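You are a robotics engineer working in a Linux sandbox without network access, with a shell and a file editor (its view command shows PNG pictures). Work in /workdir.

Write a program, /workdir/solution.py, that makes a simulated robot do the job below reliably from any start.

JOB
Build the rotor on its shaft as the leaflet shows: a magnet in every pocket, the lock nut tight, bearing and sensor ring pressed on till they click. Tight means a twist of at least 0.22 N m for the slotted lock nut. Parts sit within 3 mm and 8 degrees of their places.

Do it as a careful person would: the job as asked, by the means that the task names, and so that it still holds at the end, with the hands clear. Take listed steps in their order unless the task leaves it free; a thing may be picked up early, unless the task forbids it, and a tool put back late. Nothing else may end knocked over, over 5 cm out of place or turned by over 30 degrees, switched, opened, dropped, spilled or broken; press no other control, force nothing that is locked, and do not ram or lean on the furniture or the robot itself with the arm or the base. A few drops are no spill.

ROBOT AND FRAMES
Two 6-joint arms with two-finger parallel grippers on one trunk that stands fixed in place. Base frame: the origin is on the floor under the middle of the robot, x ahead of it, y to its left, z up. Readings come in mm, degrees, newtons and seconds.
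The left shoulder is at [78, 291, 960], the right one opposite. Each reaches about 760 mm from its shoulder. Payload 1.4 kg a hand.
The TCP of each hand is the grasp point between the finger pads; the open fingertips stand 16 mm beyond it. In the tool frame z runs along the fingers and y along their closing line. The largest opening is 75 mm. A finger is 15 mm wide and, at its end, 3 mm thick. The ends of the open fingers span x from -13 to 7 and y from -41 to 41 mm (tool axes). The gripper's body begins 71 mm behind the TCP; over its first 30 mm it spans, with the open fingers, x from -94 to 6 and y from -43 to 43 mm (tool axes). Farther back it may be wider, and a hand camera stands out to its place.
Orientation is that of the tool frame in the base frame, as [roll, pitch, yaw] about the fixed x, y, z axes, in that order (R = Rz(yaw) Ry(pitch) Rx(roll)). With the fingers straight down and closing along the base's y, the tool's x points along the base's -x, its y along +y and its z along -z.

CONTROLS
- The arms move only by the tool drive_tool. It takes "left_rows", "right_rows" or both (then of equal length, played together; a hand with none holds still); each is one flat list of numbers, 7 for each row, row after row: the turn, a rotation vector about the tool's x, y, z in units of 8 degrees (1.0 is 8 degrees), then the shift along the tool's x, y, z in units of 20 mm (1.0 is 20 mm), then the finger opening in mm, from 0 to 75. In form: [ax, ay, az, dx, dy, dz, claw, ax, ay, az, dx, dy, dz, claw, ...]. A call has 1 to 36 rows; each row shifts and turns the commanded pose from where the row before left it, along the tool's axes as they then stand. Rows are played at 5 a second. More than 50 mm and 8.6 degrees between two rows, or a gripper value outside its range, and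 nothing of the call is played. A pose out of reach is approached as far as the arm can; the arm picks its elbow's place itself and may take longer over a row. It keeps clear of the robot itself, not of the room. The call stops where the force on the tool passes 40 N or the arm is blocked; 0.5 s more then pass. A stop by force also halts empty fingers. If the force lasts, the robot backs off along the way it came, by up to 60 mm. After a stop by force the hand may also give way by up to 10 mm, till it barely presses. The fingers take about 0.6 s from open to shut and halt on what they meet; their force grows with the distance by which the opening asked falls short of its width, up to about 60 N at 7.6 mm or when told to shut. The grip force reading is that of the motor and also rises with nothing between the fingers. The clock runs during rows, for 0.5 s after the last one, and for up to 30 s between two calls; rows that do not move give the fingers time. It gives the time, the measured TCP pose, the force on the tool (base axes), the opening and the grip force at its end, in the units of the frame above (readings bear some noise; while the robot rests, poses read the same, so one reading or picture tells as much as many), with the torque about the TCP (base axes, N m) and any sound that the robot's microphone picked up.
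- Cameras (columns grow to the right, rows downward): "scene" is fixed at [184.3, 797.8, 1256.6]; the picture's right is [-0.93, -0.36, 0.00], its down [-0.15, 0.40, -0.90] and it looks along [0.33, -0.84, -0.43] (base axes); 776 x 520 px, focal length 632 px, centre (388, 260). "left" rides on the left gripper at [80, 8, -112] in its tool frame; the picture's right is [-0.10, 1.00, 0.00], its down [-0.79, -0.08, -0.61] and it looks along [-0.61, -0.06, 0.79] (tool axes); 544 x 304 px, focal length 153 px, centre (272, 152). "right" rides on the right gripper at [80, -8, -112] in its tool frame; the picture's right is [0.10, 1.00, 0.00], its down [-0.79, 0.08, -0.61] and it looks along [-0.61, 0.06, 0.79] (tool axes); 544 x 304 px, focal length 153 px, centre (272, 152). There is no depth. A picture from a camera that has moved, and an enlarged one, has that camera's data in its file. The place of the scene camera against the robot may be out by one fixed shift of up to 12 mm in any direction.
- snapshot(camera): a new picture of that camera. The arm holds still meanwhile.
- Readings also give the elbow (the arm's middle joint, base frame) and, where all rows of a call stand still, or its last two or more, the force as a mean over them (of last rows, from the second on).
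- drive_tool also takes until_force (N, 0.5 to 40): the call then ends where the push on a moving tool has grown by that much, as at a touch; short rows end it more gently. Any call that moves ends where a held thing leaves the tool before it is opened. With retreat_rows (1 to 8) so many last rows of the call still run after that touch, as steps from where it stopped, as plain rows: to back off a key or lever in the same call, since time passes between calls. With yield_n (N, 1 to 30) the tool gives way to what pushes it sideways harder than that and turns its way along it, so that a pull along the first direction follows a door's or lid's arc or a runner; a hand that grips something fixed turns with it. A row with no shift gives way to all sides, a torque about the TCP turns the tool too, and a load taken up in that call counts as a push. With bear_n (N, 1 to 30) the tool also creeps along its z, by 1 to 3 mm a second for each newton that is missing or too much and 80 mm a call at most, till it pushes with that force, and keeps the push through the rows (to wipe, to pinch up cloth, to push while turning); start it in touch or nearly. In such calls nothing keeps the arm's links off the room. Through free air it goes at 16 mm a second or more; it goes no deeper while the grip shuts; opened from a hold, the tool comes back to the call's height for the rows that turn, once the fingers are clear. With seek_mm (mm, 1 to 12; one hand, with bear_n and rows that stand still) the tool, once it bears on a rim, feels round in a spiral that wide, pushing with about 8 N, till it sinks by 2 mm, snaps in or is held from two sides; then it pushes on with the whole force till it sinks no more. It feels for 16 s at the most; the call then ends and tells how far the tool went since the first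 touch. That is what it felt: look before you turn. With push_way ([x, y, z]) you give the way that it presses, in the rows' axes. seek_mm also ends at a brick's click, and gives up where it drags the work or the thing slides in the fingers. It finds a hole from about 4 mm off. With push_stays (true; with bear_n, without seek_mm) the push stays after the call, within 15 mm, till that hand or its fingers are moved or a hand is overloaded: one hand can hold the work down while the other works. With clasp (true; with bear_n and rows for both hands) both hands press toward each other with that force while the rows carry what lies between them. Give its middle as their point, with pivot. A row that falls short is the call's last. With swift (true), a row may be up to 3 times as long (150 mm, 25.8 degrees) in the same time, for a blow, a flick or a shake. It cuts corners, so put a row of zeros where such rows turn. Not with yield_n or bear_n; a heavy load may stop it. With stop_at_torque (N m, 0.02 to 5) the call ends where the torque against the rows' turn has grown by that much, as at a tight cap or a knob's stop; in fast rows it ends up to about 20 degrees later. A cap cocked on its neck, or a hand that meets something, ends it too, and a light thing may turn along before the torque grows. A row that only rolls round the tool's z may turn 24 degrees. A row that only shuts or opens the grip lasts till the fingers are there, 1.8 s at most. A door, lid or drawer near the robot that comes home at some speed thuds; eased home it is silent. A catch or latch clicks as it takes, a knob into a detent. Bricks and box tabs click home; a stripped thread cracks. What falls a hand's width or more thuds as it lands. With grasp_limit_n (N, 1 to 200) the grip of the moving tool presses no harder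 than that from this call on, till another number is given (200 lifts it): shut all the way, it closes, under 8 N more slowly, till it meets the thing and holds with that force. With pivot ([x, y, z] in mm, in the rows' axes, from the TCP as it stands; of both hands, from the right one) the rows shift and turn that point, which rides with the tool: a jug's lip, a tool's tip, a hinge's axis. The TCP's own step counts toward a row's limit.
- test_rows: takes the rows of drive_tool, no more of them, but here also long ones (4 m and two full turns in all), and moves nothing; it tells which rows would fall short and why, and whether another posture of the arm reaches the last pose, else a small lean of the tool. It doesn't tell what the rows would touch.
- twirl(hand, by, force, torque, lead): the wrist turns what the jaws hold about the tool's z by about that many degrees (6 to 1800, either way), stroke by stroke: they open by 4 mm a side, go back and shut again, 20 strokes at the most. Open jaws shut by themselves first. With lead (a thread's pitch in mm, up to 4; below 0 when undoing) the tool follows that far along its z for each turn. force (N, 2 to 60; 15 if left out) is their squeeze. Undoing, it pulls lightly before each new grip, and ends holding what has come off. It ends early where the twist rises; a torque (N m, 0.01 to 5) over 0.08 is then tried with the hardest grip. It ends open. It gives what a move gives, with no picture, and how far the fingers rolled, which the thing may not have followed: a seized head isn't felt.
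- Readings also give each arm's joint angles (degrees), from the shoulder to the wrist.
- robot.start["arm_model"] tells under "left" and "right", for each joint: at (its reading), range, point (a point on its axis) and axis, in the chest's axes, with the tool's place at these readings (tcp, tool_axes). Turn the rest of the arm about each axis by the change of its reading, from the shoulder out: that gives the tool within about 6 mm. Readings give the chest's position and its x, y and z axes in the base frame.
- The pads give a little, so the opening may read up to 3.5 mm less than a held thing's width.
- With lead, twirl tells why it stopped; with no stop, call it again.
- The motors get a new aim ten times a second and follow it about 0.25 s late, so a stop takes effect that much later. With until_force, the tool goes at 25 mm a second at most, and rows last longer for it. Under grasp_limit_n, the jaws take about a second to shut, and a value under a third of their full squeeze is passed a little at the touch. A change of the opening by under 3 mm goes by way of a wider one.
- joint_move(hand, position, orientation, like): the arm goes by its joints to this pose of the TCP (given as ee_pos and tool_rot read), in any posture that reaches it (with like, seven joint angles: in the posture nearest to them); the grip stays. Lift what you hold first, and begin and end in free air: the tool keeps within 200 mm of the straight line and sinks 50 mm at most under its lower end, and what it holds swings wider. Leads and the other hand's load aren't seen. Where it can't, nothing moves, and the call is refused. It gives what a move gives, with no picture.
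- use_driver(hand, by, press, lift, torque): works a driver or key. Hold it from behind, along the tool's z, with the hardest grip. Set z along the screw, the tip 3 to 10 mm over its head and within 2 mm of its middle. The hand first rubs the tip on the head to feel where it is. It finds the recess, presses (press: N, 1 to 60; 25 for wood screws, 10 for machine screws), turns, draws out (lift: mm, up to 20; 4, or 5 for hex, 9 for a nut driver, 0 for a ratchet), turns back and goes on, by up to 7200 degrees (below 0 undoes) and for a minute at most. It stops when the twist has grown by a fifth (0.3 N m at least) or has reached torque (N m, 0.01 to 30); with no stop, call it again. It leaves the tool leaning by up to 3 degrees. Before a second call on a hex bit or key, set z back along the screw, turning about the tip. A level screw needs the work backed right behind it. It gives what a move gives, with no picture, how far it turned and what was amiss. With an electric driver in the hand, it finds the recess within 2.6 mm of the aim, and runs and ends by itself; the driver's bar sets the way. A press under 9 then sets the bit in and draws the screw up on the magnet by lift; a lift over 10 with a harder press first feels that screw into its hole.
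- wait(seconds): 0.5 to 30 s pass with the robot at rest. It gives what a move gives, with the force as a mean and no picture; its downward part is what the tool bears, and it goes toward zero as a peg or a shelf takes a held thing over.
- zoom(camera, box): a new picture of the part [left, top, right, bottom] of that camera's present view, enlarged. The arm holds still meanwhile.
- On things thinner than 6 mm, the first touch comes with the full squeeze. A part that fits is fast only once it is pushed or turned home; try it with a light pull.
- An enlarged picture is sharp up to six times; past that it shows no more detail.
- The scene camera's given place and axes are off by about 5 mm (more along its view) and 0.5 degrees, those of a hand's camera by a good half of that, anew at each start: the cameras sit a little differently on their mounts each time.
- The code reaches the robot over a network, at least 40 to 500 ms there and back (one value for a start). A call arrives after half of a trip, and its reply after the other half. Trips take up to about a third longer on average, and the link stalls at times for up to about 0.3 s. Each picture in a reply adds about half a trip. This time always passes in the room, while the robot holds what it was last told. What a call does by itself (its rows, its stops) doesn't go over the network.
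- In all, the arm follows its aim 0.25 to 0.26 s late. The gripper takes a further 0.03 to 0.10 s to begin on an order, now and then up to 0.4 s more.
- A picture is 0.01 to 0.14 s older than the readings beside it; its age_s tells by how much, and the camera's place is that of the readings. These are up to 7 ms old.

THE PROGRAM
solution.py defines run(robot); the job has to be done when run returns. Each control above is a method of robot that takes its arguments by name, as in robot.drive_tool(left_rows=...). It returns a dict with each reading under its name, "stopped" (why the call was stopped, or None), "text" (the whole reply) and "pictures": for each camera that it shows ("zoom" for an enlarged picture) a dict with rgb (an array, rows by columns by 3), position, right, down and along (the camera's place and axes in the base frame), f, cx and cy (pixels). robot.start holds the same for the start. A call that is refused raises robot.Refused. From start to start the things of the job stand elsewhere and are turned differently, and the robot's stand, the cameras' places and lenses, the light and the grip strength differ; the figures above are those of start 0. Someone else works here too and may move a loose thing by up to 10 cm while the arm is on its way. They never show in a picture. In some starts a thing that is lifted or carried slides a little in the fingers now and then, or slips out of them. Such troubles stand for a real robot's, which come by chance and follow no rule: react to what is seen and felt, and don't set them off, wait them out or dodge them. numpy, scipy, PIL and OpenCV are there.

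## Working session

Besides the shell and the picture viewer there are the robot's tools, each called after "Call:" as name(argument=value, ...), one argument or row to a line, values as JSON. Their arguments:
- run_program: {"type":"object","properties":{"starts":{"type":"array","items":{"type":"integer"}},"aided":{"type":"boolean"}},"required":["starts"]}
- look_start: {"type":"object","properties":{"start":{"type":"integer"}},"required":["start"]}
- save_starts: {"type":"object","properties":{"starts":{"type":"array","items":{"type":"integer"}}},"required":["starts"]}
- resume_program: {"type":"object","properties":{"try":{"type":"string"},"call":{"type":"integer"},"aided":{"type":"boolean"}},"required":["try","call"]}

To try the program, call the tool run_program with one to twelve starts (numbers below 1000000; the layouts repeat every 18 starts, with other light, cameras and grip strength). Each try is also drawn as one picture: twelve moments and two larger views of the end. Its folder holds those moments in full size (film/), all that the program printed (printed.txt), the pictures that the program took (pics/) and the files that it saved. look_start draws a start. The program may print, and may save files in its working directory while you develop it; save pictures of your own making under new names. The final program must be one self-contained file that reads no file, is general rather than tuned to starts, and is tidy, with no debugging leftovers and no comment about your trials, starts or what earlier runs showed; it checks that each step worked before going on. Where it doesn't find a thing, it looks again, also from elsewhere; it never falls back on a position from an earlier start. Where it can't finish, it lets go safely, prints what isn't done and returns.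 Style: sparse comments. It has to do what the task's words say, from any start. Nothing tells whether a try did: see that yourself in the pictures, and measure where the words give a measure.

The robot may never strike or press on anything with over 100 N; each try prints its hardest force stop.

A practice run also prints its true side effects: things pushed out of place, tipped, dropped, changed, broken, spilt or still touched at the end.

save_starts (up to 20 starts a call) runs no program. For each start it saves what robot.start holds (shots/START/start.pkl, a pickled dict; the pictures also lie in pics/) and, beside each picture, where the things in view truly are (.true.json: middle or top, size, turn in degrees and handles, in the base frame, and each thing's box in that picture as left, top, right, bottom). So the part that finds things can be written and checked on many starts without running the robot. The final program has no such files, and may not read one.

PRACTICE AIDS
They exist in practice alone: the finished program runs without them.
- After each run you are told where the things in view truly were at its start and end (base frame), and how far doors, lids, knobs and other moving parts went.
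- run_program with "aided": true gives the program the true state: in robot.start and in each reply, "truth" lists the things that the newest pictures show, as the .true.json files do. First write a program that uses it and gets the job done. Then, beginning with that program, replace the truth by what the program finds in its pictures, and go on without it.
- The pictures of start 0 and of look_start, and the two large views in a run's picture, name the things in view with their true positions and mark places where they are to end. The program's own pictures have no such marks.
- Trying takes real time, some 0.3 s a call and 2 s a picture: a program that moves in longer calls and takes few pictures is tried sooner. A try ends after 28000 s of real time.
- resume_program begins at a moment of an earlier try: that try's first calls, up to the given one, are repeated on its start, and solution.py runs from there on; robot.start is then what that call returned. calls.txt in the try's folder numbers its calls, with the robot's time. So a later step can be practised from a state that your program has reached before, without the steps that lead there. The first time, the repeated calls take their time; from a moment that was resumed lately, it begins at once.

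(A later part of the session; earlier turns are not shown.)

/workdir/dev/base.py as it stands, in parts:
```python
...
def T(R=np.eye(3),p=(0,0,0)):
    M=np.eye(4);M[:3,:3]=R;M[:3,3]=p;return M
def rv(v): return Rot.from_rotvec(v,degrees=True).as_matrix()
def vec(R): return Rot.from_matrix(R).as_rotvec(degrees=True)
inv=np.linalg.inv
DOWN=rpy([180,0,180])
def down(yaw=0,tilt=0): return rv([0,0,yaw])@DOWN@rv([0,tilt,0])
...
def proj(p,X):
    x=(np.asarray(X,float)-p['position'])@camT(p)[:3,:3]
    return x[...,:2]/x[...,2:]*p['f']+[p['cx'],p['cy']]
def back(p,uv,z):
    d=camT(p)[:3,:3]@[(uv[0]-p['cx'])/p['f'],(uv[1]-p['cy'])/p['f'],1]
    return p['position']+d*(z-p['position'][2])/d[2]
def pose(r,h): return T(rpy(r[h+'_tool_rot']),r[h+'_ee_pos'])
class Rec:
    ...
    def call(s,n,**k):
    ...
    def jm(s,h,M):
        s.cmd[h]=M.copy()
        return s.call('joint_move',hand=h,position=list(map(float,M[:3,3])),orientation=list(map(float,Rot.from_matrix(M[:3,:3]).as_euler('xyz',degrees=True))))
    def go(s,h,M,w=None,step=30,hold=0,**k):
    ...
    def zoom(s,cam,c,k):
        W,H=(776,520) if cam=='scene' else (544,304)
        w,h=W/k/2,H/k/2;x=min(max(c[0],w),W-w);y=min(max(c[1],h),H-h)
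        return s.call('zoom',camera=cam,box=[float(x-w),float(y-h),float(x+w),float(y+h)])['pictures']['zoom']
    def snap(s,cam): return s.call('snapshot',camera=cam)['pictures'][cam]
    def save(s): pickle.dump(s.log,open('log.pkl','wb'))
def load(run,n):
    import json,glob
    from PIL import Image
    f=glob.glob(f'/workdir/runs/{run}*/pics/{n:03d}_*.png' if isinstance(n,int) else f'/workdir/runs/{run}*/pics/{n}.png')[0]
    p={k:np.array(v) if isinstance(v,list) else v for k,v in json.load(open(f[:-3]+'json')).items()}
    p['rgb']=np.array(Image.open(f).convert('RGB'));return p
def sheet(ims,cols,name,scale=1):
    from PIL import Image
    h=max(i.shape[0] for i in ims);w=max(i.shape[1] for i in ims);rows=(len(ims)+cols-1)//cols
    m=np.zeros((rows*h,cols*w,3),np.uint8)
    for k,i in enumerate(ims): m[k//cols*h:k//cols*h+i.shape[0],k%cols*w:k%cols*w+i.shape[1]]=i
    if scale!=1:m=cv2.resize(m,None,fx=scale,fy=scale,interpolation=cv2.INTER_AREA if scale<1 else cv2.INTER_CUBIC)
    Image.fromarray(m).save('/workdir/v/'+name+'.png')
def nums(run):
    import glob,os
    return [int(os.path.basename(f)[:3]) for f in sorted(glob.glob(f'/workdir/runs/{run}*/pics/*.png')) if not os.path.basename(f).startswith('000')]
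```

View /workdir/v/a.png

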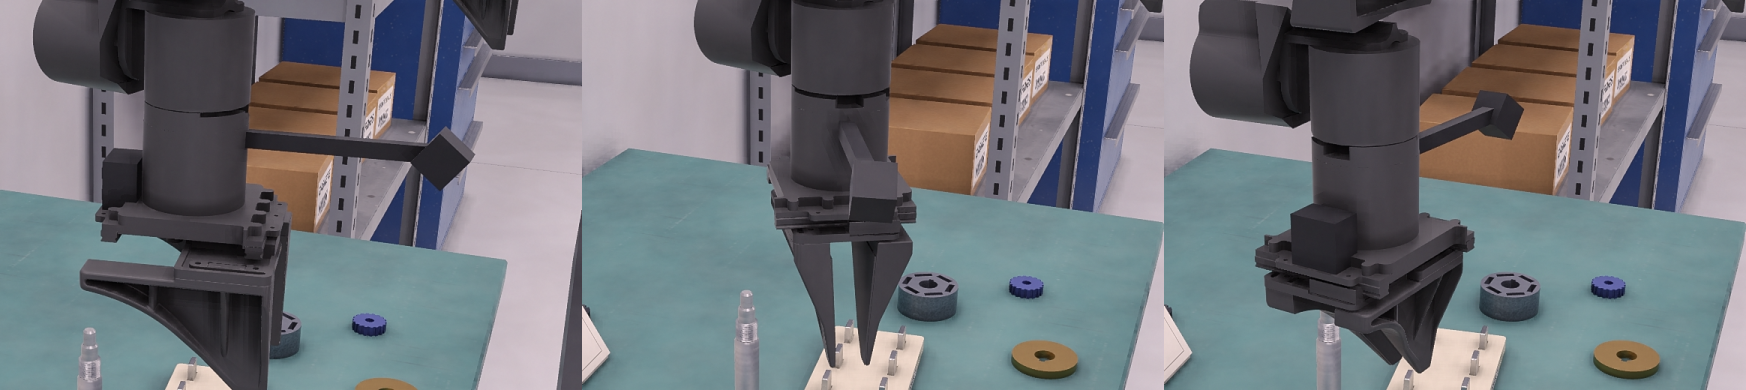

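View /workdir/v/b.png

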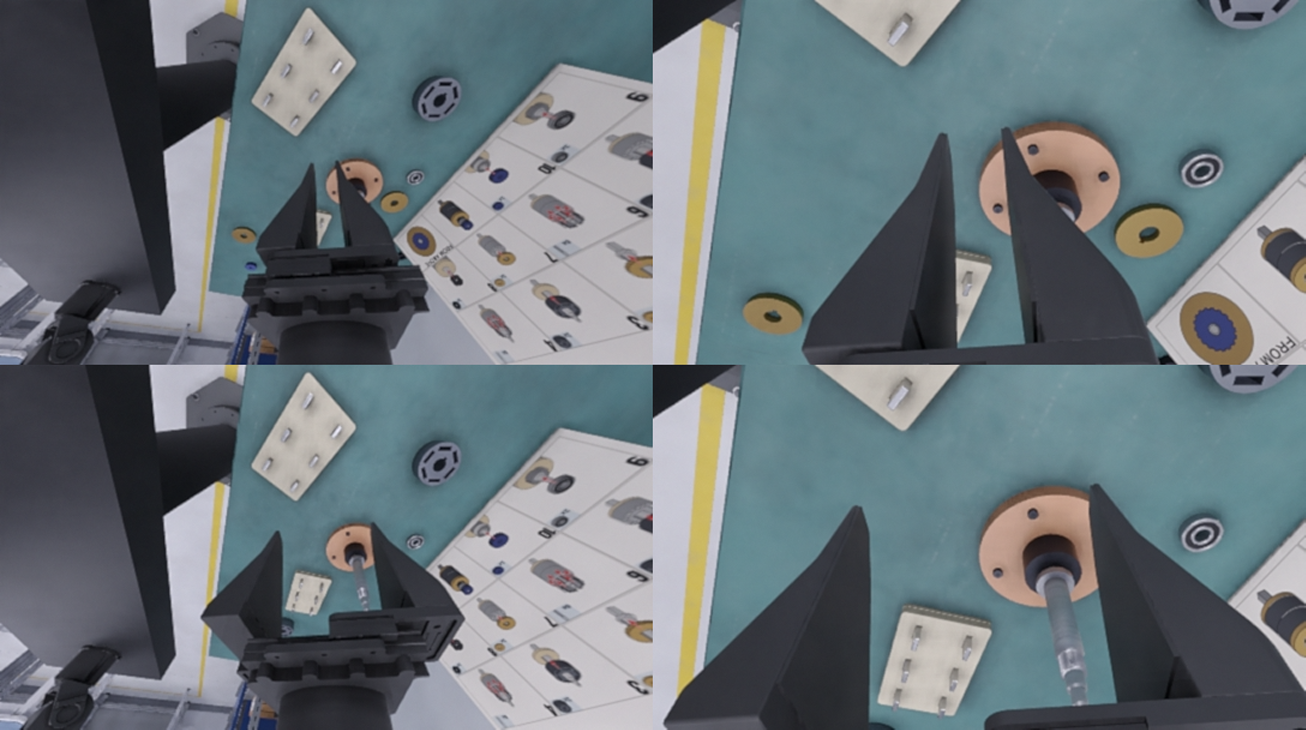

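```bash
cd /workdir; cat > solution.py <<'EOF'
import sys,os;sys.path.insert(0,'/workdir/dev')
from base import *
def run(robot):
    R=Rec(robot)
    def look(h,X,yaw,off,z,k,tilt=0):
        Rr=down(yaw,tilt);p=np.array([X[0],X[1],z])-Rr@[off,0,0]
        R.go(h,T(R.cmd[h][:3,:3],[*R.cmd[h][:2,3],max(R.cmd[h][2,3],940)]))
        R.go(h,T(Rr,[p[0],p[1],940]));R.go(h,T(Rr,p),hold=2)
        s=R.snap(h);R.zoom(h,proj(s,X),k)
    F=(480,104,830)
    look('left',(512,292,760),0,60,800,3)
    look('left',(321,230,760),0,40,810,2)
    look('left',F,-90,60,900,2)
    look('left',F,-45,20,915,2)
    look('left',F,45,20,915,2)
    look('left',(480,104,890),0,80,900,3)
    R.go('left',T(down(0),[330,300,950]))
    look('right',(301,-160,748),0,60,790,3)
    look('right',F,90,40,910,2)
    look('right',F,130,30,915,2)
    look('right',(427,-228,760),0,0,800,3)
    look('right',(733,-74,750),0,0,930,5)
    R.save()
EOF
```

```text
(no output)
```

Call:
run_program(
  starts=[0],
)

```text
start 0: the program ran to its end; ended at 60 s after 56 calls; force stops 0; side effects: none; picture: runs/006_start0/film.png
truly, at the start (base frame, mm): balance disc middle [587.0, 90.0, 744.0], turned -92.0 degrees; lamination stack middle [512.0, 292.0, 753.0], turned 83.0 degrees; magnet blank middle [313.0, 284.0, 756.0], turned -18.0 degrees; magnet blank middle [299.0, 238.0, 756.0], turned -18.0 degrees; magnet blank middle [284.0, 192.0, 756.0], turned -18.0 degrees; magnet blank middle [359.0, 269.0, 756.0], turned -18.0 degrees; magnet blank middle [344.0, 224.0, 756.0], turned -18.0 degrees; magnet blank middle [330.0, 178.0, 756.0], turned -18.0 degrees; lamination stack middle [427.0, -228.0, 753.0], turned -92.0 degrees; magnet blank middle [412.0, -28.0, 756.0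], turned 7.0 degrees; magnet blank middle [418.0, -75.0, 756.0], turned 7.0 degrees; magnet blank middle [424.0, -123.0, 756.0], turned 7.0 degrees; magnet blank middle [460.0, -22.0, 756.0], turned 7.0 degrees; magnet blank middle [465.0, -69.0, 756.0], turned 7.0 degrees; magnet blank middle [471.0, -117.0, 756.0], turned 7.0 degrees; balance disc middle [301.0, -160.0, 744.0], turned 87.0 degrees
truly, at the end (base frame, mm): balance disc middle [587.0, 90.0, 744.0], turned -92.0 degrees; lamination stack middle [512.0, 292.0, 753.0], turned 83.0 degrees; magnet blank middle [313.0, 284.0, 756.0], turned -18.0 degrees; magnet blank middle [299.0, 238.0, 756.0], turned -18.0 degrees; magnet blank middle [284.0, 192.0, 756.0], turned -18.0 degrees; magnet blank middle [359.0, 269.0, 756.0], turned -18.0 degrees; magnet blank middle [344.0, 224.0, 756.0], turned -18.0 degrees; magnet blank middle [330.0, 178.0, 756.0], turned -18.0 degrees; lamination stack middle [427.0, -228.0, 753.0], turned -92.0 degrees; magnet blank middle [412.0, -28.0, 756.0], turned 7.0 degrees; magnet blank middle [418.0, -75.0, 756.0], turned 7.0 degrees; magnet blank middle [424.0, -123.0, 756.0], turned 7.0 degrees; magnet blank middle [460.0, -22.0, 756.0], turned 7.0 degrees; magnet blank middle [465.0, -69.0, 756.0], turned 7.0 degrees; magnet blank middle [471.0, -117.0, 756.0], turned 7.0 degrees; balance disc middle [301.0, -160.0, 744.0], turned 87.0 degrees
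```

```bash
cd /workdir; rm v/a.png v/b.png; python3 -c "
import sys;sys.path.insert(0,'dev')
from base import *
n=nums('006');print(n)
ims=[load('006',i)['rgb'] for i in n]
sheet(ims[1::2],3,'a',1.1)
"
```

```text
[4, 5, 10, 11, 16, 17, 22, 23, 28, 29, 34, 35, 41, 42, 47, 48, 53, 54, 59, 60, 65, 66]
```

View /workdir/v/a.png

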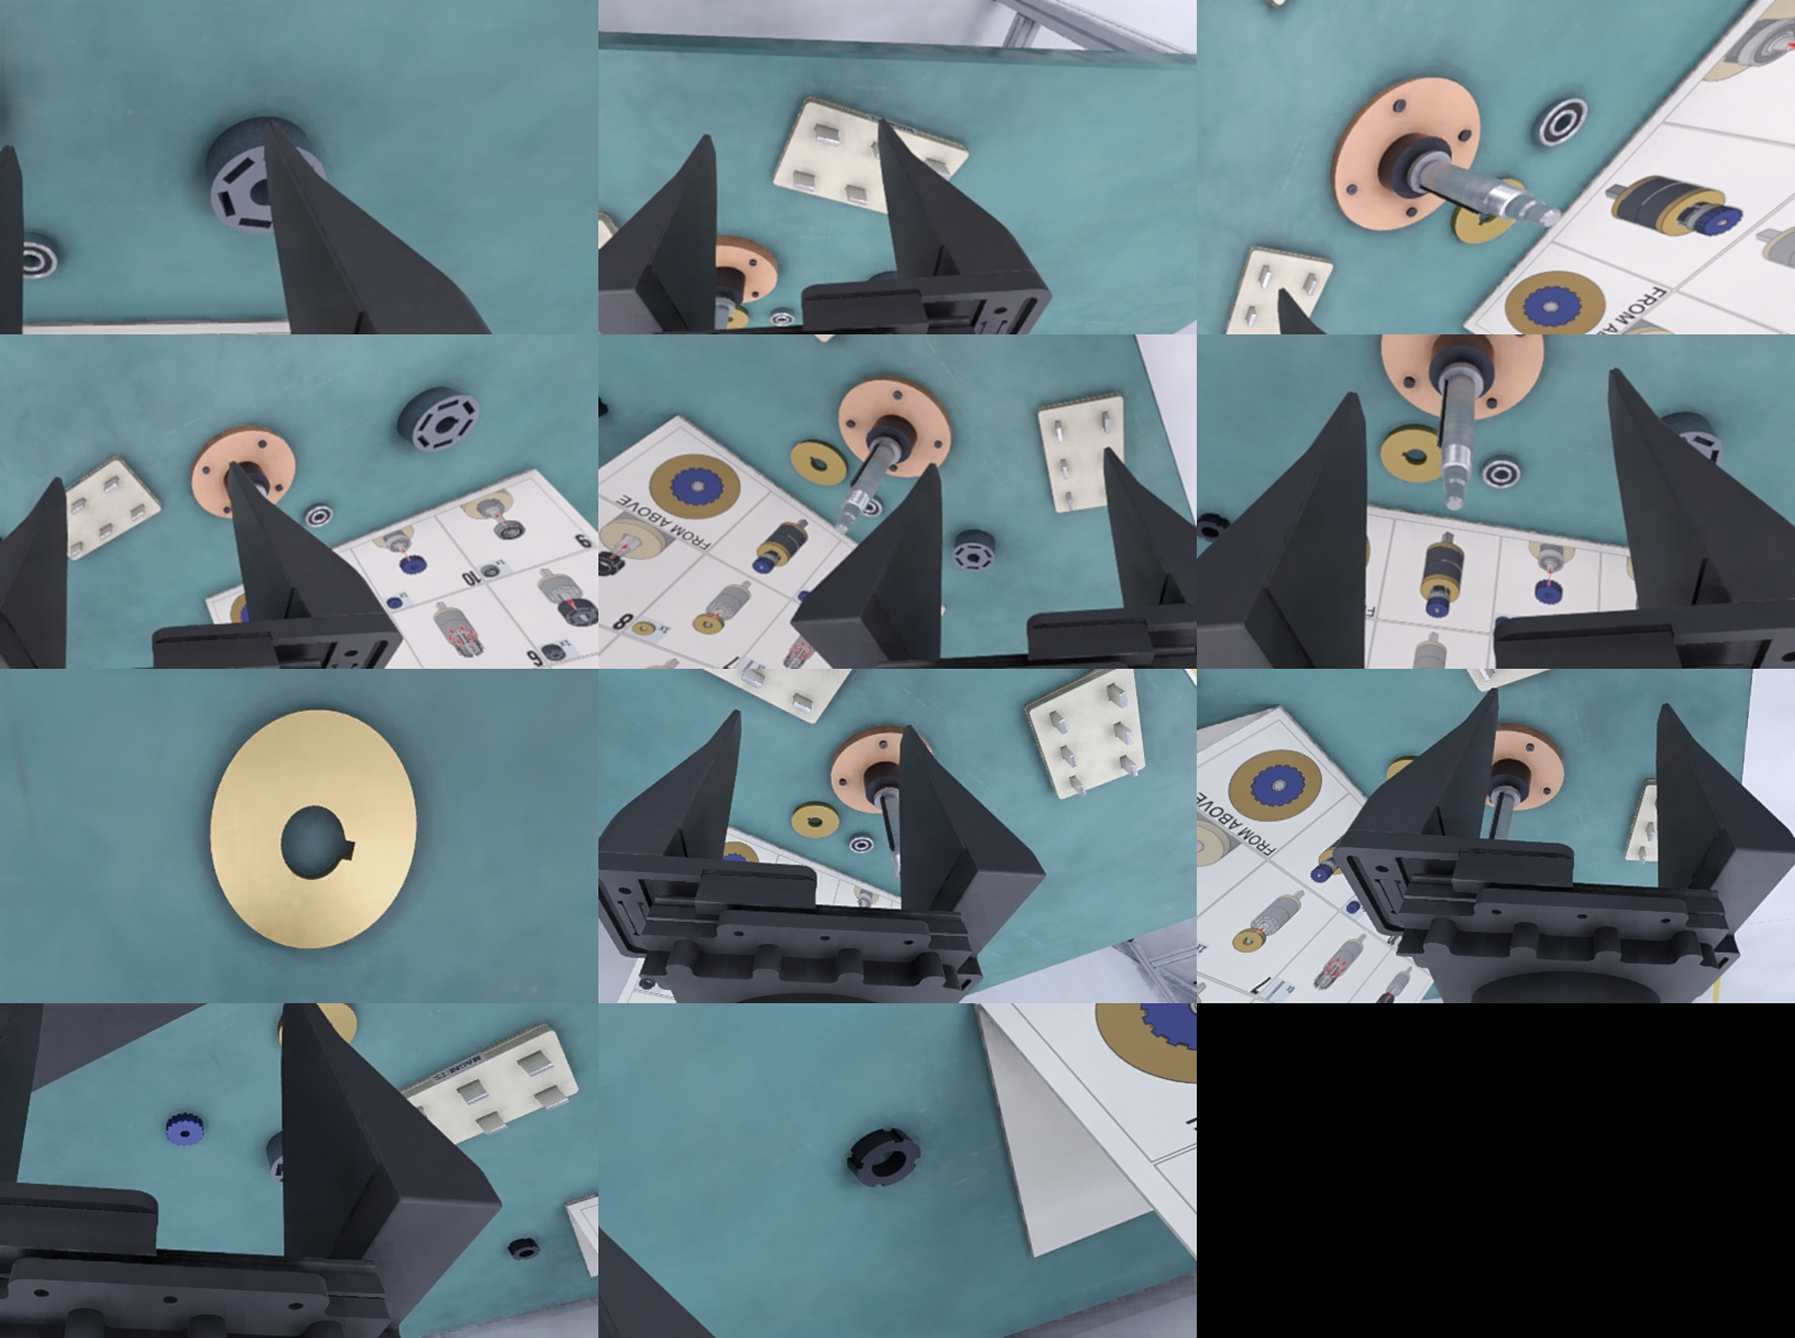

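```bash
cd /workdir; python3 -c "
import sys;sys.path.insert(0,'dev')
from base import *
np.set_printoptions(precision=1,suppress=True,linewidth=200)
L=pickle.load(open('runs/006_start0/log.pkl','rb'))
prev=L[0][2]
for n,k,e in L[1:]:
  if n=='drive_tool':
    h='left' if 'left_rows' in k else 'right'
    M=pose(e,h);C=e['cmd'][h]
    P=pose(prev,h)
    for row in np.array(k[h+'_rows']).reshape(-1,7): P=P@T(rv(row[:3]*8),row[3:6]*20)
    print(h[0],len(k[h+'_rows'])//7,C[:3,3],M[:3,3]-C[:3,3],vec(M[:3,:3]@C[:3,:3].T),'|frommeas',M[:3,3]-P[:3,3],vec(M[:3,:3]@P[:3,:3].T),e['stopped'],[l[:110] for l in e['text'].split('\n') if not l.startswith(('left_','right_','chest','time','left joints','right joints'))])
    prev=e
" | cut -c1-260 | head -24
```

```text
l 1 [ 297.4  156.1 1030.6] [0.1 0.  0. ] [0. 0. 0.] |frommeas [ 0.1 -0.   0. ] [ 0.  0. -0.] None []
l 11 [572. 292. 940.] [-134.4  -67.9   45.4] [-0.8 -1.8  0.5] |frommeas [-134.5  -67.9   45.4] [-0.8 -1.8  0.5] None ['left hand out of reach, approached as far as the arm can: row 6 (row 6: joint 4 at its end (1 is at the should']
l 7 [572. 292. 800.] [-133.   -69.3   52.3] [-0.7 -1.5  0.2] |frommeas [-3.   0.5  6.8] [ 0.1  0.3 -0.3] None []
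l 5 [572. 292. 940.] [-128.2  -68.5   28.6] [-0.6 -1.   0.2] |frommeas [  8.5  -0.9 -23.6] [0.1 0.5 0. ] None []
l 8 [361. 230. 940.] [-131.5  -64.8   45.8] [-0.9 -0.2 -1.4] |frommeas [-3.5  4.4 20.2] [-0.3  0.8 -1.6] None []
l 7 [361. 230. 810.] [-132.1  -67.    45.5] [-1.4 -0.9 -0.3] |frommeas [-1.  -0.1 -0.3] [-0.5 -0.7  1.1] None []
l 5 [361. 230. 940.] [-129.9  -67.4   34.4] [-1.4 -0.9 -0.3] |frommeas [  4.2  -3.6 -11. ] [0. 0. 0.] None []
l 12 [480.  44. 940.] [-155.9  -33.1   46.7] [-2.1 -0.7 16.3] |frommeas [-24.9  34.9   5.9] [-0.9  0.4 16.6] None ['left hand out of reach, approached as far as the arm can: row 11 (row 11: joint 4 at its end (1 is at the shou']
l 4 [480.  44. 900.] [-156.2  -32.3   43.7] [-0.8 -0.  15.4] |frommeas [-1.   2.2 -3. ] [ 1.2  0.9 -0.9] None []
l 2 [480.  44. 940.] [-151.9  -36.9   43.7] [-3.  -1.3 15.4] |frommeas [ 4.4 -5.2  0. ] [-2.  -1.6  0. ] None []
l 6 [494.1  89.9 940. ] [-168.5  -31.6   36.6] [ 0.4  1.  12.4] |frommeas [-4.   3.3 -4.8] [ 3.1  2.6 -3. ] None []
l 3 [494.1  89.9 915. ] [-167.2  -34.4   38.6] [-0.1  0.5 13.8] |frommeas [ 1.7 -2.9  2. ] [-0.5 -0.5  1.4] None []
l 1 [494.1  89.9 940. ] [-165.8  -35.7   28.6] [-0.6  0.1 13.9] |frommeas [  1.2  -1.4 -10. ] [-0.4 -0.5  0.1] None []
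l 12 [494.1 118.1 940. ] [-177.5  -33.8   39.7] [-0.2  0.4 11.9] |frommeas [-4.9  2.6 11.4] [ 0.4  0.4 -2. ] None []
l 3 [494.1 118.1 915. ] [-174.5  -35.5   42.8] [-0.6 -0.1 13.7] |frommeas [ 3.2 -1.6  3.1] [-0.4 -0.6  1.8] None []
l 1 [494.1 118.1 940. ] [-171.8  -37.1   34.1] [-0.9 -0.5 13.7] |frommeas [ 2.8 -1.9 -8.7] [-0.3 -0.4  0. ] None []
l 6 [560. 104. 940.] [-173.7  -19.9   45.7] [-1.9 -2.  16.8] |frommeas [-3.3  1.2 10.9] [-0.8 -1.5  3.1] None []
l 4 [560. 104. 900.] [-174.2  -18.5   51.7] [-1.3 -1.3 15. ] |frommeas [-2.1  2.5  6. ] [ 0.5  0.8 -1.8] None []
l 11 [330. 300. 950.] [-199.   -88.5   39.2] [-2.4 -2.1 14.5] |frommeas [19.2 -4.8 -2.9] [-0.9 -1.  -0.5] None ["left hand out of reach, approached as far as the arm can: row 11 (row 11: the arm would meet the robot's body;"]
r 1 [ 264.6 -457.9 1022.2] [-0.1  0.   0. ] [ 0.   0.1 -0. ] |frommeas [0. 0. 0.] [0. 0. 0.] None []
r 11 [ 361. -160.  940.] [-8.6 -7.4 -0.5] [-0.1  1.3  1.5] |frommeas [-8.4 -7.4 -0.3] [-0.1  1.2  1.5] None []
r 7 [ 361. -160.  790.] [ 1.9 -0.1  6.8] [ 0.5 -0.2  0.4] |frommeas [13.9  7.7  7.3] [ 0.6 -1.5 -1.1] None []
r 5 [ 361. -160.  940.] [  3.6   3.7 -11. ] [0.3 0.2 0.4] |frommeas [  2.2   5.1 -17.8] [-0.2  0.4  0. ] None []
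r 12 [480. 144. 940.] [ -76.1 -186.6    4.1] [  2.   -0.3 -58.2] |frommeas [ -77.6 -191.1   13.9] [  1.6  -0.3 -58.6] None ['right hand out of reach, approached as far as the arm can: row 5 (row 5: joint 4 at its end (1 is at the shoul']
```

```bash
cd /workdir; cat > dev/kin0.py <<'EOF'
import sys;sys.path.insert(0,'/workdir/dev')
from base import *
np.set_printoptions(precision=2,suppress=True,linewidth=200)
def screw(p,a,d):
    R=rv(np.array(a)/np.linalg.norm(a)*d);return T(R,p-R@p)
def fk(m,q):
    M=T(p=(0,0,960))
    for i in (0,1,3,4,5,6): M=M@screw(np.array(m['point'][i]),m['axis'][i],q[i]-m['at'][i])
    return M@T(np.array(m['tool_axes']).T,m['tcp'])
if __name__=='__main__':
  L=pickle.load(open('runs/006_start0/log.pkl','rb'))
  am=L[0][2]['arm_model']
  for h in ('left','right'):
    E=[]
    for n,k,e in L[1:]:
      if h+'_rows' in k:
        M=fk(am[h],e[h+'_joint angles']);P=pose(e,h);E.append([*(M[:3,3]-P[:3,3]),*vec(M[:3,:3]@P[:3,:3].T)])
    print(h,np.mean(E,0),np.std(E,0))
  for s in range(0,18,4):
    am=pickle.load(open(f'shots/{s}/start.pkl','rb'))['arm_model']
    for h in ('left','right'):
      m=am[h];q=[0,0,0,90,90,90,0];M=np.eye(4);out=[]
      for i in (0,1,3,4,5,6):
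        if s==0: print(i,(M@[*m['point'][i],1])[:3],M[:3,:3]@m['axis'][i])
        M=M@screw(np.array(m['point'][i]),m['axis'][i],q[i]-m['at'][i])
      F=fk(m,q);print(s,h,F[:3,3],F[:3,:3].ravel())
EOF
python3 dev/kin0.py
```

```text
left [ 0.04 -0.05 -0.03 -0.02 -0.03  0.01] [0.11 0.26 0.24 0.04 0.04 0.05]
right [ 0.06  0.08 -0.03  0.01 -0.03 -0.01] [0.17 0.25 0.18 0.05 0.05 0.06]
0 [ 60.  300.  -40.9] [ 0.  0. -1.]
1 [ 79.95 299.99  -0.  ] [0. 1. 0.]
3 [ 79.99 299.98 263.97] [0. 1. 0.]
4 [325.06 299.93 323.99] [0. 1. 0.]
5 [364.52 299.95 249.96] [ 1. -0. -0.]
6 [325.02 300.04 214.75] [0. 0. 1.]
0 left [ 280.96  299.96 1043.67] [-1.  0. -0.  0.  1. -0.  0. -0. -1.]
0 [  60.  -300.   -40.9] [0. 0. 1.]
1 [  80.03 -299.96    0.  ] [-0.  1.  0.]
3 [  79.94 -299.96  264.  ] [-0.  1. -0.]
4 [ 325.   -299.97  324.07] [-0.  1. -0.]
5 [ 364.44 -300.    250.03] [-1. -0. -0.]
6 [ 325.01 -300.02  214.76] [ 0.  0. -1.]
0 right [ 281.05 -299.97 1043.67] [-1. -0.  0. -0.  1.  0. -0.  0. -1.]
4 left [ 280.95  299.98 1043.75] [-1.  0.  0.  0.  1. -0. -0. -0. -1.]
4 right [ 281.02 -300.01 1043.74] [-1.  0. -0.  0.  1. -0.  0. -0. -1.]
8 left [ 280.96  299.97 1043.72] [-1.  0. -0. -0.  1. -0.  0. -0. -1.]
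8 right [ 281.   -299.95 1043.65] [-1. -0. -0.  0.  1.  0.  0.  0. -1.]
12 left [ 280.93  299.97 1043.71] [-1. -0. -0. -0.  1. -0.  0. -0. -1.]
12 right [ 281.01 -299.97 1043.66] [-1. -0.  0. -0.  1. -0. -0.  0. -1.]
16 left [ 280.99  299.98 1043.66] [-1.  0. -0.  0.  1. -0.  0. -0. -1.]
16 right [ 280.93 -299.98 1043.72] [-1. -0. -0. -0.  1. -0.  0. -0. -1.]
```

```bash
cd /workdir; cat > dev/fx0.py <<'EOF'
import sys,json;sys.path.insert(0,'/workdir/dev')
from base import *
np.set_printoptions(precision=0,suppress=True,linewidth=200)
for s in range(18):
    p=pickle.load(open(f'shots/{s}/start.pkl','rb'))['pictures']['scene']
    th=json.load(open(f'shots/{s}/pics/000_scene.true.json'))['things']
    off=np.mean([np.array(t['centre'])-back(p,((t['box'][0]+t['box'][2])/2,(t['box'][1]+t['box'][3])/2),t['centre'][2]) for t in th],0)
    hsv=cv2.cvtColor(p['rgb'],cv2.COLOR_RGB2HSV)
    out=[]
    for name,m,z in (('fix',(hsv[...,0]<14)&(hsv[...,1]>60)&(hsv[...,2]>90),750),('ring',(hsv[...,0]>110)&(hsv[...,0]<128)&(hsv[...,1]>120)&(hsv[...,2]>50),746)):
        n,l,st,c=cv2.connectedComponentsWithStats(cv2.morphologyEx(m.astype(np.uint8),cv2.MORPH_OPEN,np.ones((3,3))))
        for i in np.argsort(-st[1:,4])[:(1 if name=='fix' else 0)]+1:
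            X=back(p,(st[i,0]+st[i,2]/2,st[i,1]+st[i,3]/2),z)+off
            out.append((name,X[:2],round(np.hypot(X[0]-60,X[1]-300)),round(np.hypot(X[0]-60,X[1]+300))))
    print(s,off[:2],*out[0] if out else '')
EOF
python3 dev/fx0.py
```

```text
0 [  7. -17.] fix [475. 109.] 457 583
1 [3. 5.] fix [479.  -3.] 518 514Traceback (most recent call last):
  File "/workdir/dev/fx0.py", line 7, in <module>
    off=np.mean([np.array(t['centre'])-back(p,((t['box'][0]+t['box'][2])/2,(t['box'][1]+t['box'][3])/2),t['centre'][2]) for t in th],0)
                                                ~^^^^^^^
KeyError: 'box'
```

```bash
cd /workdir; sed -i "s/for t in th\],0)/for t in th if 'box' in t],0)/" dev/fx0.py; python3 dev/fx0.py
```

```text
0 [  7. -17.] fix [475. 109.] 457 583
1 [3. 5.] fix [479.  -3.] 518 514
2 [-9. -4.] fix [530. 100.] 510 617
3 [-2. -6.] fix [478. 100.] 464 579
4 [ 5. 10.] fix [507.  54.] 510 570
5 [13. -9.] fix [ 561. -108.] 646 537
6 [-1. -3.] fix [528.  -3.] 558 554
7 [11.  8.] fix [529. -48.] 584 533
8 [  7. -10.] fix [957. 111.] 917 987
9 [ -1. -14.] fix [479.  48.] 489 545
10 [ 9. 11.]
11 [ 16. -44.] fix [476. 101.] 461 578
12 [ 2. -7.] fix [578.  99.] 556 654
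13 [ -0. -11.] fix [528.   2.] 555 557
14 [10.  5.] fix [528. 151.] 491 650
15 [1. 9.] fix [464. -20.] 515 491
16 [-3. -6.] fix [528.   1.] 555 556
17 [-11.   2.] fix [516. -29.] 562 531
```

```bash
cd /workdir
cat >> dev/base.py <<'EOF'
SIDE={'left':1,'right':-1}
LO=np.array([-140,-88,2,-88,-88,-118.]);HI=np.array([140,118,175,88,88,118.])
def Rx(a): c,s=np.cos(np.radians(a)),np.sin(np.radians(a));return np.array([[1,0,0],[0,c,-s],[0,s,c]])
def Ry(a): c,s=np.cos(np.radians(a)),np.sin(np.radians(a));return np.array([[c,0,s],[0,1,0],[-s,0,c]])
def Rz(a): c,s=np.cos(np.radians(a)),np.sin(np.radians(a));return np.array([[c,-s,0],[s,c,0],[0,0,1]])
WR=np.array([44,0,166.3])
def fk(h,q):
    p=q[1]+q[2]+q[3]-180
    R=Rz(q[0])@Ry(p)@Rx(q[4])@Rz(q[5])@DOWN
    W=np.array([60,300*SIDE[h],960])+Rz(q[0])@([20,0,0]+Ry(q[1])@[0,0,264]+Ry(q[1]+q[2]-90)@[245,0,60]+Ry(p)@[0,0,-74])
    return T(R,W+R@WR)
def ik(h,M):
    W=M[:3,3]-M[:3,:3]@WR-[60,300*SIDE[h],960]
    a=np.degrees(np.arctan2(W[1],W[0]))
    p,r,y=Rot.from_matrix(Rz(-a)@M[:3,:3]@DOWN.T).as_euler('YXZ',degrees=True)
    J=np.array([np.hypot(W[0],W[1])-20,0,W[2]])-Ry(p)@[0,0,-74]
    L=np.hypot(245,60);d=np.hypot(J[0],J[2]);c=(d*d-264**2-L*L)/(2*264*L)
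    if abs(c)>1:return None
    e=np.arccos(c);q2=np.degrees(np.arctan2(J[0],J[2])-np.arctan2(L*np.sin(e),264+L*np.cos(e)))
    q3=np.degrees(e+np.arctan2(60,245))
    return np.array([a,q2,q3,p+180-q2-q3,r,y])
def okq(q,m=2): return q is not None and np.all(q>LO+m) and np.all(q<HI-m)
def radial(h,X): return np.degrees(np.arctan2(X[1]-300*SIDE[h],X[0]-60))
def jgo(R,h,qs,w=None,**k):
    if w is not None:R.w[h]=w
    rows=[];P=R.cmd[h]
    for q in qs:
        Q=fk(h,q);d=inv(P)@Q;P=Q;rows+=list(vec(d[:3,:3])/8)+list(d[:3,3]/20)+[R.w[h]]
    R.cmd[h]=P
    return R.call('drive_tool',**{h+'_rows':[float(x) for x in rows]},**k)
EOF
python3 -c "
import sys;sys.path.insert(0,'dev')
from base import *
np.set_printoptions(precision=2,suppress=True,linewidth=200)
L=pickle.load(open('runs/006_start0/log.pkl','rb'))
for i in (2,10,35,45):
  e=L[i][2]['last'] if 'last' in L[i][2] else L[i][2]
  for h in SIDE: print(ik(h,pose(e,h)),e[h+'_joint angles'])
for z in (770,850,900,950):
  print(z,[(t,max([r for r in range(200,900,5) if okq(ik('left',T(down(0,t),[60+r,300,z])),3)],default=0)) for t in (-20,-10,0,10,20,30,40,-30)])
print(down(0,20))
"
cat > solution.py <<'EOF'
import sys,os,time;sys.path.insert(0,'/workdir/dev')
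from base import *
def run(robot):
    t=time.time()
    R=Rec(robot);h='left';F=np.array([477,106,800.])
    y=radial(h,F);Rr=down(y,0)
    M=T(Rr,np.array([F[0],F[1],900])+Rr@[100,0,0]);q0=ik(h,M);print(q0)
    R.jm(h,M);s=R.snap(h);c=proj(s,F)
    seq=list(np.arange(.4,2.5,.4))+list(np.arange(2,-2.5,-.4))+list(np.arange(-2,2.5,.4))
    for a in seq:
        jgo(R,h,[q0+a*np.array([1,1,-1,1,1,1])])
        R.zoom(h,proj(s,F),2)
    R.save();print(time.time()-t)
EOF
```

```text
[-9.98 35.54 56.29 86.25 -0.46 10.47] [10.0, 35.5, 0.0, 56.3, 86.2, 89.5, 10.5]
[-32.06   5.98  88.82  85.63  -0.84  31.16] [-32.1, 5.9, 0.0, 88.9, 85.6, 90.8, -31.1]
[-32.34   2.02 132.09  44.39  -0.71  32.04] [32.4, 2.1, 0.0, 132.0, 44.4, 89.3, 32.0]
[-32.09   5.97  88.83  85.63  -0.84  31.19] [-32.1, 5.9, 0.0, 88.9, 85.6, 90.8, -31.1]
[-33.86 -32.93 125.64  84.43  -0.39  48.54] [33.9, -32.9, 0.0, 125.6, 84.4, 89.6, 48.5]
[ 21.83  33.33 105.06  41.24   0.39 -21.43] [21.9, 33.3, 0.0, 105.1, 41.2, 89.7, 21.4]
[-33.94 -32.85 125.71  84.42  -0.4   48.52] [34.0, -32.9, 0.0, 125.7, 84.5, 89.6, 48.6]
[41.87 43.66 61.76 76.32  0.6  30.42] [41.9, 43.7, 0.0, 61.7, 76.3, 89.4, -30.4]
770 [(-20, 570), (-10, 530), (0, 485), (10, 445), (20, 395), (30, 345), (40, 290), (-30, 615)]
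850 [(-20, 560), (-10, 515), (0, 470), (10, 415), (20, 360), (30, 300), (40, 240), (-30, 600)]
900 [(-20, 540), (-10, 500), (0, 445), (10, 385), (20, 315), (30, 245), (40, 0), (-30, 585)]
950 [(-20, 520), (-10, 470), (0, 405), (10, 325), (20, 225), (30, 0), (40, 0), (-30, 565)]
[[-0.94  0.   -0.34]
 [ 0.    1.    0.  ]
 [ 0.34  0.   -0.94]]
```

Call:
run_program(
  starts=[0],
)

```text
start 0: the program ran to its end; ended at 30 s after 62 calls; force stops 0; side effects: none; picture: runs/007_start0/film.png
truly, at the start (base frame, mm): balance disc middle [587.0, 90.0, 744.0], turned -92.0 degrees; lamination stack middle [512.0, 292.0, 753.0], turned 83.0 degrees; magnet blank middle [313.0, 284.0, 756.0], turned -18.0 degrees; magnet blank middle [299.0, 238.0, 756.0], turned -18.0 degrees; magnet blank middle [284.0, 192.0, 756.0], turned -18.0 degrees; magnet blank middle [359.0, 269.0, 756.0], turned -18.0 degrees; magnet blank middle [344.0, 224.0, 756.0], turned -18.0 degrees; magnet blank middle [330.0, 178.0, 756.0], turned -18.0 degrees; lamination stack middle [427.0, -228.0, 753.0], turned -92.0 degrees; magnet blank middle [412.0, -28.0, 756.0], turned 7.0 degrees; magnet blank middle [418.0, -75.0, 756.0], turned 7.0 degrees; magnet blank middle [424.0, -123.0, 756.0], turned 7.0 degrees; magnet blank middle [460.0, -22.0, 756.0], turned 7.0 degrees; magnet blank middle [465.0, -69.0, 756.0], turned 7.0 degrees; magnet blank middle [471.0, -117.0, 756.0], turned 7.0 degrees; balance disc middle [301.0, -160.0, 744.0], turned 87.0 degrees
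truly, at the end (base frame, mm): balance disc middle [587.0, 90.0, 744.0], turned -92.0 degrees; lamination stack middle [512.0, 292.0, 753.0], turned 83.0 degrees; magnet blank middle [313.0, 284.0, 756.0], turned -18.0 degrees; magnet blank middle [299.0, 238.0, 756.0], turned -18.0 degrees; magnet blank middle [284.0, 192.0, 756.0], turned -18.0 degrees; magnet blank middle [359.0, 269.0, 756.0], turned -18.0 degrees; magnet blank middle [344.0, 224.0, 756.0], turned -18.0 degrees; magnet blank middle [330.0, 178.0, 756.0], turned -18.0 degrees; lamination stack middle [427.0, -228.0, 753.0], turned -92.0 degrees; magnet blank middle [412.0, -28.0, 756.0], turned 7.0 degrees; magnet blank middle [418.0, -75.0, 756.0], turned 7.0 degrees; magnet blank middle [424.0, -123.0, 756.0], turned 7.0 degrees; magnet blank middle [460.0, -22.0, 756.0], turned 7.0 degrees; magnet blank middle [465.0, -69.0, 756.0], turned 7.0 degrees; magnet blank middle [471.0, -117.0, 756.0], turned 7.0 degrees; balance disc middle [301.0, -160.0, 744.0], turned 87.0 degrees
[-2.49491591e+01  3.09856233e+01  8.32888373e+01  6.57255395e+01
  0.00000000e+00  1.05267594e-15]
40.46203327178955
```

```bash
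cd /workdir; python3 -c "
import sys;sys.path.insert(0,'dev')
from base import *
np.set_printoptions(precision=2,suppress=True,linewidth=200)
L=pickle.load(open('runs/007_start0/log.pkl','rb'))
q0=ik('left',L[1][2]['cmd']['left'])
for n,k,e in L[1:]:
  if 'left_ee_pos' in e:
    c=ik('left',e['cmd']['left']);q=ik('left',pose(e,'left'));print(round(c[0]-q0[0],1),q-q0,c-q,e['left_contact_force'])
n=nums('007');sheet([load('007',n[1])['rgb']],1,'a',1.5)
"
```

```text
0.0 [-0.29  0.05 -0.22  2.04 -0.6   3.04] [ 0.29 -0.05  0.22 -2.04  0.6  -3.04] [1.7, -0.5, 0.2]
0.4 [-0.08  0.13 -0.35  0.92 -0.21  0.73] [ 0.48  0.27 -0.05 -0.52  0.61 -0.33] [-0.1, -0.2, 0.3]
0.8 [ 0.53  0.04 -0.14  0.8  -0.11  0.72] [ 0.27  0.76 -0.66  0.    0.91  0.08] [-0.7, 0.4, -0.2]
1.2 [ 0.65  0.13 -0.21  0.89  0.29  0.7 ] [ 0.55  1.07 -0.99  0.31  0.91  0.5 ] [-1.0, 0.5, -0.4]
1.6 [ 1.1   0.11 -0.17  0.88  0.79  0.75] [ 0.5   1.49 -1.43  0.72  0.81  0.85] [-3.0, 0.6, -0.7]
2.0 [ 1.54  0.65 -0.7   1.18  1.07  1.31] [ 0.46  1.35 -1.3   0.82  0.93  0.69] [-3.6, 2.0, 0.5]
2.4 [ 2.04  0.8  -0.71  1.25  1.47  1.51] [ 0.36  1.6  -1.69  1.15  0.93  0.89] [-2.8, 1.7, -0.3]
2.0 [ 1.98  0.82 -0.84  1.28  1.66  1.77] [ 0.02  1.18 -1.16  0.72  0.34  0.23] [-2.5, 0.9, -0.3]
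1.6 [ 1.79  0.79 -0.87  1.33  1.56  1.76] [-0.19  0.81 -0.73  0.27  0.04 -0.16] [-3.5, 2.2, 0.0]
1.2 [ 1.64  0.78 -0.97  1.34  1.57  1.71] [-0.44  0.42 -0.23 -0.14 -0.37 -0.51] [-0.3, 0.2, -0.5]
0.8 [ 1.34  0.73 -0.89  1.2   1.47  1.6 ] [-0.54  0.07  0.09 -0.4  -0.67 -0.8 ] [-0.3, 1.3, 0.2]
0.4 [ 0.84  0.84 -1.09  1.27  0.98  1.01] [-0.44 -0.44  0.69 -0.87 -0.58 -0.61] [1.3, -0.3, 0.7]
0.0 [ 0.34  0.85 -1.    0.86  0.69  0.91] [-0.34 -0.85  1.   -0.86 -0.69 -0.91] [2.9, -1.5, 0.5]
-0.4 [-0.07  0.69 -0.12  0.23  0.39  0.42] [-0.33 -1.09  0.52 -0.63 -0.79 -0.82] [3.7, -1.2, 0.9]
-0.8 [-0.35  0.64  0.07 -0.1   0.   -0.1 ] [-0.45 -1.44  0.73 -0.7  -0.8  -0.7 ] [4.0, -1.0, 0.1]
-1.2 [-0.78  0.63  0.17 -0.2  -0.4  -0.27] [-0.42 -1.83  1.03 -1.   -0.8  -0.93] [3.6, -0.3, 0.3]
-1.6 [-1.01  0.45  0.31 -0.44 -0.99 -0.94] [-0.59 -2.05  1.29 -1.16 -0.61 -0.66] [4.9, -1.0, 1.1]
-2.0 [-1.72  0.02  0.71 -0.8  -1.2  -1.23] [-0.28 -2.02  1.29 -1.2  -0.8  -0.77] [3.1, -2.1, 0.2]
-2.4 [-1.85 -0.29  1.15 -1.3  -1.81 -1.7 ] [-0.55 -2.11  1.25 -1.1  -0.59 -0.7 ] [4.0, -1.1, 0.7]
-2.0 [-1.88 -0.63  1.36 -1.48 -1.72 -1.78] [-0.12 -1.37  0.64 -0.52 -0.28 -0.22] [1.2, -1.0, -0.2]
-1.6 [-1.69 -0.58  1.29 -1.37 -1.62 -1.76] [ 0.09 -1.02  0.31 -0.23  0.02  0.16] [0.1, 0.0, -0.6]
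-1.2 [-1.53 -0.56  1.33 -1.32 -1.62 -1.82] [ 0.33 -0.64 -0.13  0.12  0.42  0.62] [-0.7, -0.4, -0.6]
-0.8 [-1.06 -0.53  1.27 -1.2  -1.51 -1.69] [ 0.26 -0.27 -0.47  0.4   0.71  0.89] [-1.4, -0.2, 0.4]
-0.4 [-0.8  -0.58  1.   -0.79 -1.21 -1.25] [ 0.4   0.18 -0.6   0.39  0.81  0.85] [-2.6, 1.1, -2.0]
0.0 [-0.4  -0.53  0.86 -0.52 -0.8  -0.75] [ 0.4   0.53 -0.86  0.52  0.8   0.75] [-2.6, 1.0, -0.5]
0.4 [ 0.03 -0.54  0.93 -0.59 -0.4  -0.48] [ 0.37  0.94 -1.33  0.99  0.8   0.88] [-3.2, 0.8, -1.1]
0.8 [ 0.48 -0.13 -0.15  0.17 -0.1  -0.03] [ 0.32  0.93 -0.65  0.63  0.9   0.83] [-3.2, 1.4, -0.6]
1.2 [ 0.83 -0.03 -0.12  0.35  0.3   0.22] [ 0.37  1.23 -1.08  0.85  0.9   0.98] [-4.0, 1.3, -1.7]
1.6 [ 1.08  0.37 -0.43  0.57  0.79  0.87] [ 0.52  1.23 -1.17  1.03  0.81  0.73] [-3.5, 0.8, -1.7]
2.0 [ 1.73  0.99 -1.06  1.19  1.07  1.32] [ 0.27  1.01 -0.94  0.81  0.93  0.68] [-4.0, 1.4, 0.2]
2.4 [ 1.8   1.05 -1.11  1.22  1.66  1.85] [ 0.6   1.35 -1.29  1.18  0.74  0.55] [-3.0, 1.6, -0.8]
```

View /workdir/v/a.png

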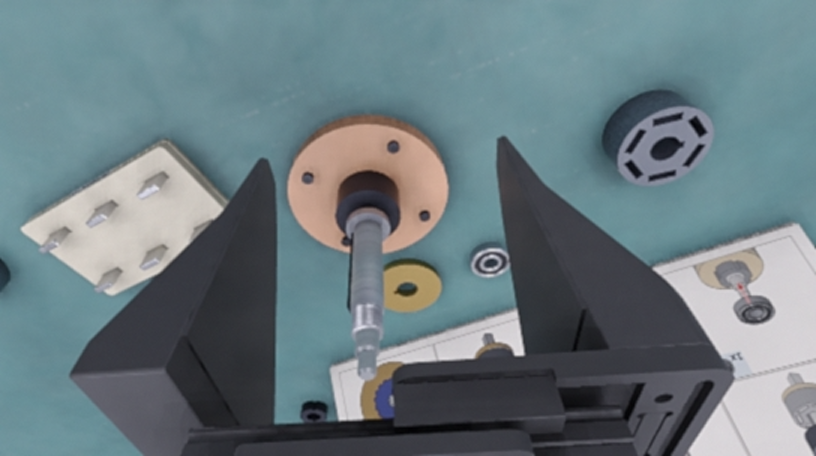

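```bash
cd /workdir; cat > solution.py <<'EOF'
import sys,os,time;sys.path.insert(0,'/workdir/dev')
from base import *
def run(robot):
    R=Rec(robot);h='left';F=np.array([477,106,800.])
    def look(h,X,psi,lean,off,z,k,side=0):
        Rr=down(radial(h,X)+psi,-lean);hx=Rz(radial(h,X)+psi)
        M=T(Rr,np.array([X[0],X[1],z])+hx@[off,side,0]);U=M.copy();U[2,3]=max(z,915)
        if not okq(ik(h,M)):print('no',X,psi);return
        if not okq(ik(h,U)):U=U@T(Ry(-20))
        R.jm(h,U);R.go(h,M,hold=2)
        for x,kk in k:
            s=R.snap(h) if x is k[0][0] else s
            R.zoom(h,proj(s,x),kk)
        R.go(h,U)
    X=(512,292,766);look(h,X,0,15,40,815,[(X,3)])
    X=(512,292,766);look(h,X,0,0,-5,795,[(X,4)])
    X=(330,224,760);look(h,X,0,0,10,800,[(X,2),((344,224,760),5)])
    X=(560,178,745);look(h,X,0,20,0,790,[(X,4)])
    look(h,F,60,25,-20,925,[((477,106,850),3),(F,2)])
    look(h,F,0,35,-100,860,[((477,106,850),3),(F,2)])
    R.jm(h,T(down(0),[300,350,950]))
    h='right'
    X=(387,-308,745);look(h,X,0,0,20,790,[(X,4)])
    X=(733,-74,745);look(h,X,-10,45,-70,830,[(X,6)])
    look(h,F,0,40,-90,870,[((477,106,850),3),(F,2)])
    M=T(down(radial(h,F),-30),[400,-50,880]);q0=ik(h,M);R.jm(h,M);print(len(R.log))
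    rng=np.random.default_rng(0)
    for mode,(d,prof) in enumerate([(np.array([2,-3,3,3,3,3]),[1,1,.75,.5,.25,0,0]),(np.array([2,-3,3,3,3,3]),[1,1,0,0]),(np.array([2,-4,4,4,4,4]),[.7,1,.75,.5,.25,.1,0,0]),(np.array([2,-3,3,3,3,3]),[1,-.9,.8,-.7,.6,-.5,.4,-.3,.2,-.1,0])]):
        for i in range(8):
            q=q0+rng.normal(size=6)*.3
            jgo(R,h,[q+d*a*(.5 if mode==3 else 1)*(1.4 if mode==3 else 1)*.5*(1 if mode==3 else 2) for a in prof],swift=True);R.log[-1][2]['mode']=mode
    R.save()
EOF
python3 -c "
import sys;sys.path.insert(0,'dev')
from base import *
p=load('003',9);print(back(p,(1064-776,350),750)+[10,-17,0]);p=load('003',11);print(back(p,(1305-776,662-520),751)+[10,-17,0],back(p,(967-776,667-520),766)+[10,-17,0])
"
```

```text
[583.74652675 163.18101071 750.        ]
[ 344.38988214 -283.33704466  751.        ] [ 426.08739437 -214.83235793  766.        ]
```

```bash
cd /workdir; sed -i 's/(560,178,745)/(584,163,745)/; s/(387,-308,745)/(345,-296,745)/' solution.py
```

```text
(no output)
```

Call:
run_program(
  starts=[0],
)

```text
start 0: the program ran to its end; ended at 111 s after 83 calls; force stops 0; side effects: none; picture: runs/008_start0/film.png
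truly, at the start (base frame, mm): balance disc middle [587.0, 90.0, 744.0], turned -92.0 degrees; lamination stack middle [512.0, 292.0, 753.0], turned 83.0 degrees; magnet blank middle [313.0, 284.0, 756.0], turned -18.0 degrees; magnet blank middle [299.0, 238.0, 756.0], turned -18.0 degrees; magnet blank middle [284.0, 192.0, 756.0], turned -18.0 degrees; magnet blank middle [359.0, 269.0, 756.0], turned -18.0 degrees; magnet blank middle [344.0, 224.0, 756.0], turned -18.0 degrees; magnet blank middle [330.0, 178.0, 756.0], turned -18.0 degrees; lamination stack middle [427.0, -228.0, 753.0], turned -92.0 degrees; magnet blank middle [412.0, -28.0, 756.0], turned 7.0 degrees; magnet blank middle [418.0, -75.0, 756.0], turned 7.0 degrees; magnet blank middle [424.0, -123.0, 756.0], turned 7.0 degrees; magnet blank middle [460.0, -22.0, 756.0], turned 7.0 degrees; magnet blank middle [465.0, -69.0, 756.0], turned 7.0 degrees; magnet blank middle [471.0, -117.0, 756.0], turned 7.0 degrees; balance disc middle [301.0, -160.0, 744.0], turned 87.0 degrees
truly, at the end (base frame, mm): balance disc middle [587.0, 90.0, 744.0], turned -92.0 degrees; lamination stack middle [512.0, 292.0, 753.0], turned 83.0 degrees; magnet blank middle [313.0, 284.0, 756.0], turned -18.0 degrees; magnet blank middle [299.0, 238.0, 756.0], turned -18.0 degrees; magnet blank middle [284.0, 192.0, 756.0], turned -18.0 degrees; magnet blank middle [359.0, 269.0, 756.0], turned -18.0 degrees; magnet blank middle [344.0, 224.0, 756.0], turned -18.0 degrees; magnet blank middle [330.0, 178.0, 756.0], turned -18.0 degrees; lamination stack middle [427.0, -228.0, 753.0], turned -92.0 degrees; magnet blank middle [412.0, -28.0, 756.0], turned 7.0 degrees; magnet blank middle [418.0, -75.0, 756.0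], turned 7.0 degrees; magnet blank middle [424.0, -123.0, 756.0], turned 7.0 degrees; magnet blank middle [460.0, -22.0, 756.0], turned 7.0 degrees; magnet blank middle [465.0, -69.0, 756.0], turned 7.0 degrees; magnet blank middle [471.0, -117.0, 756.0], turned 7.0 degrees; balance disc middle [301.0, -160.0, 744.0], turned 87.0 degrees
52
```

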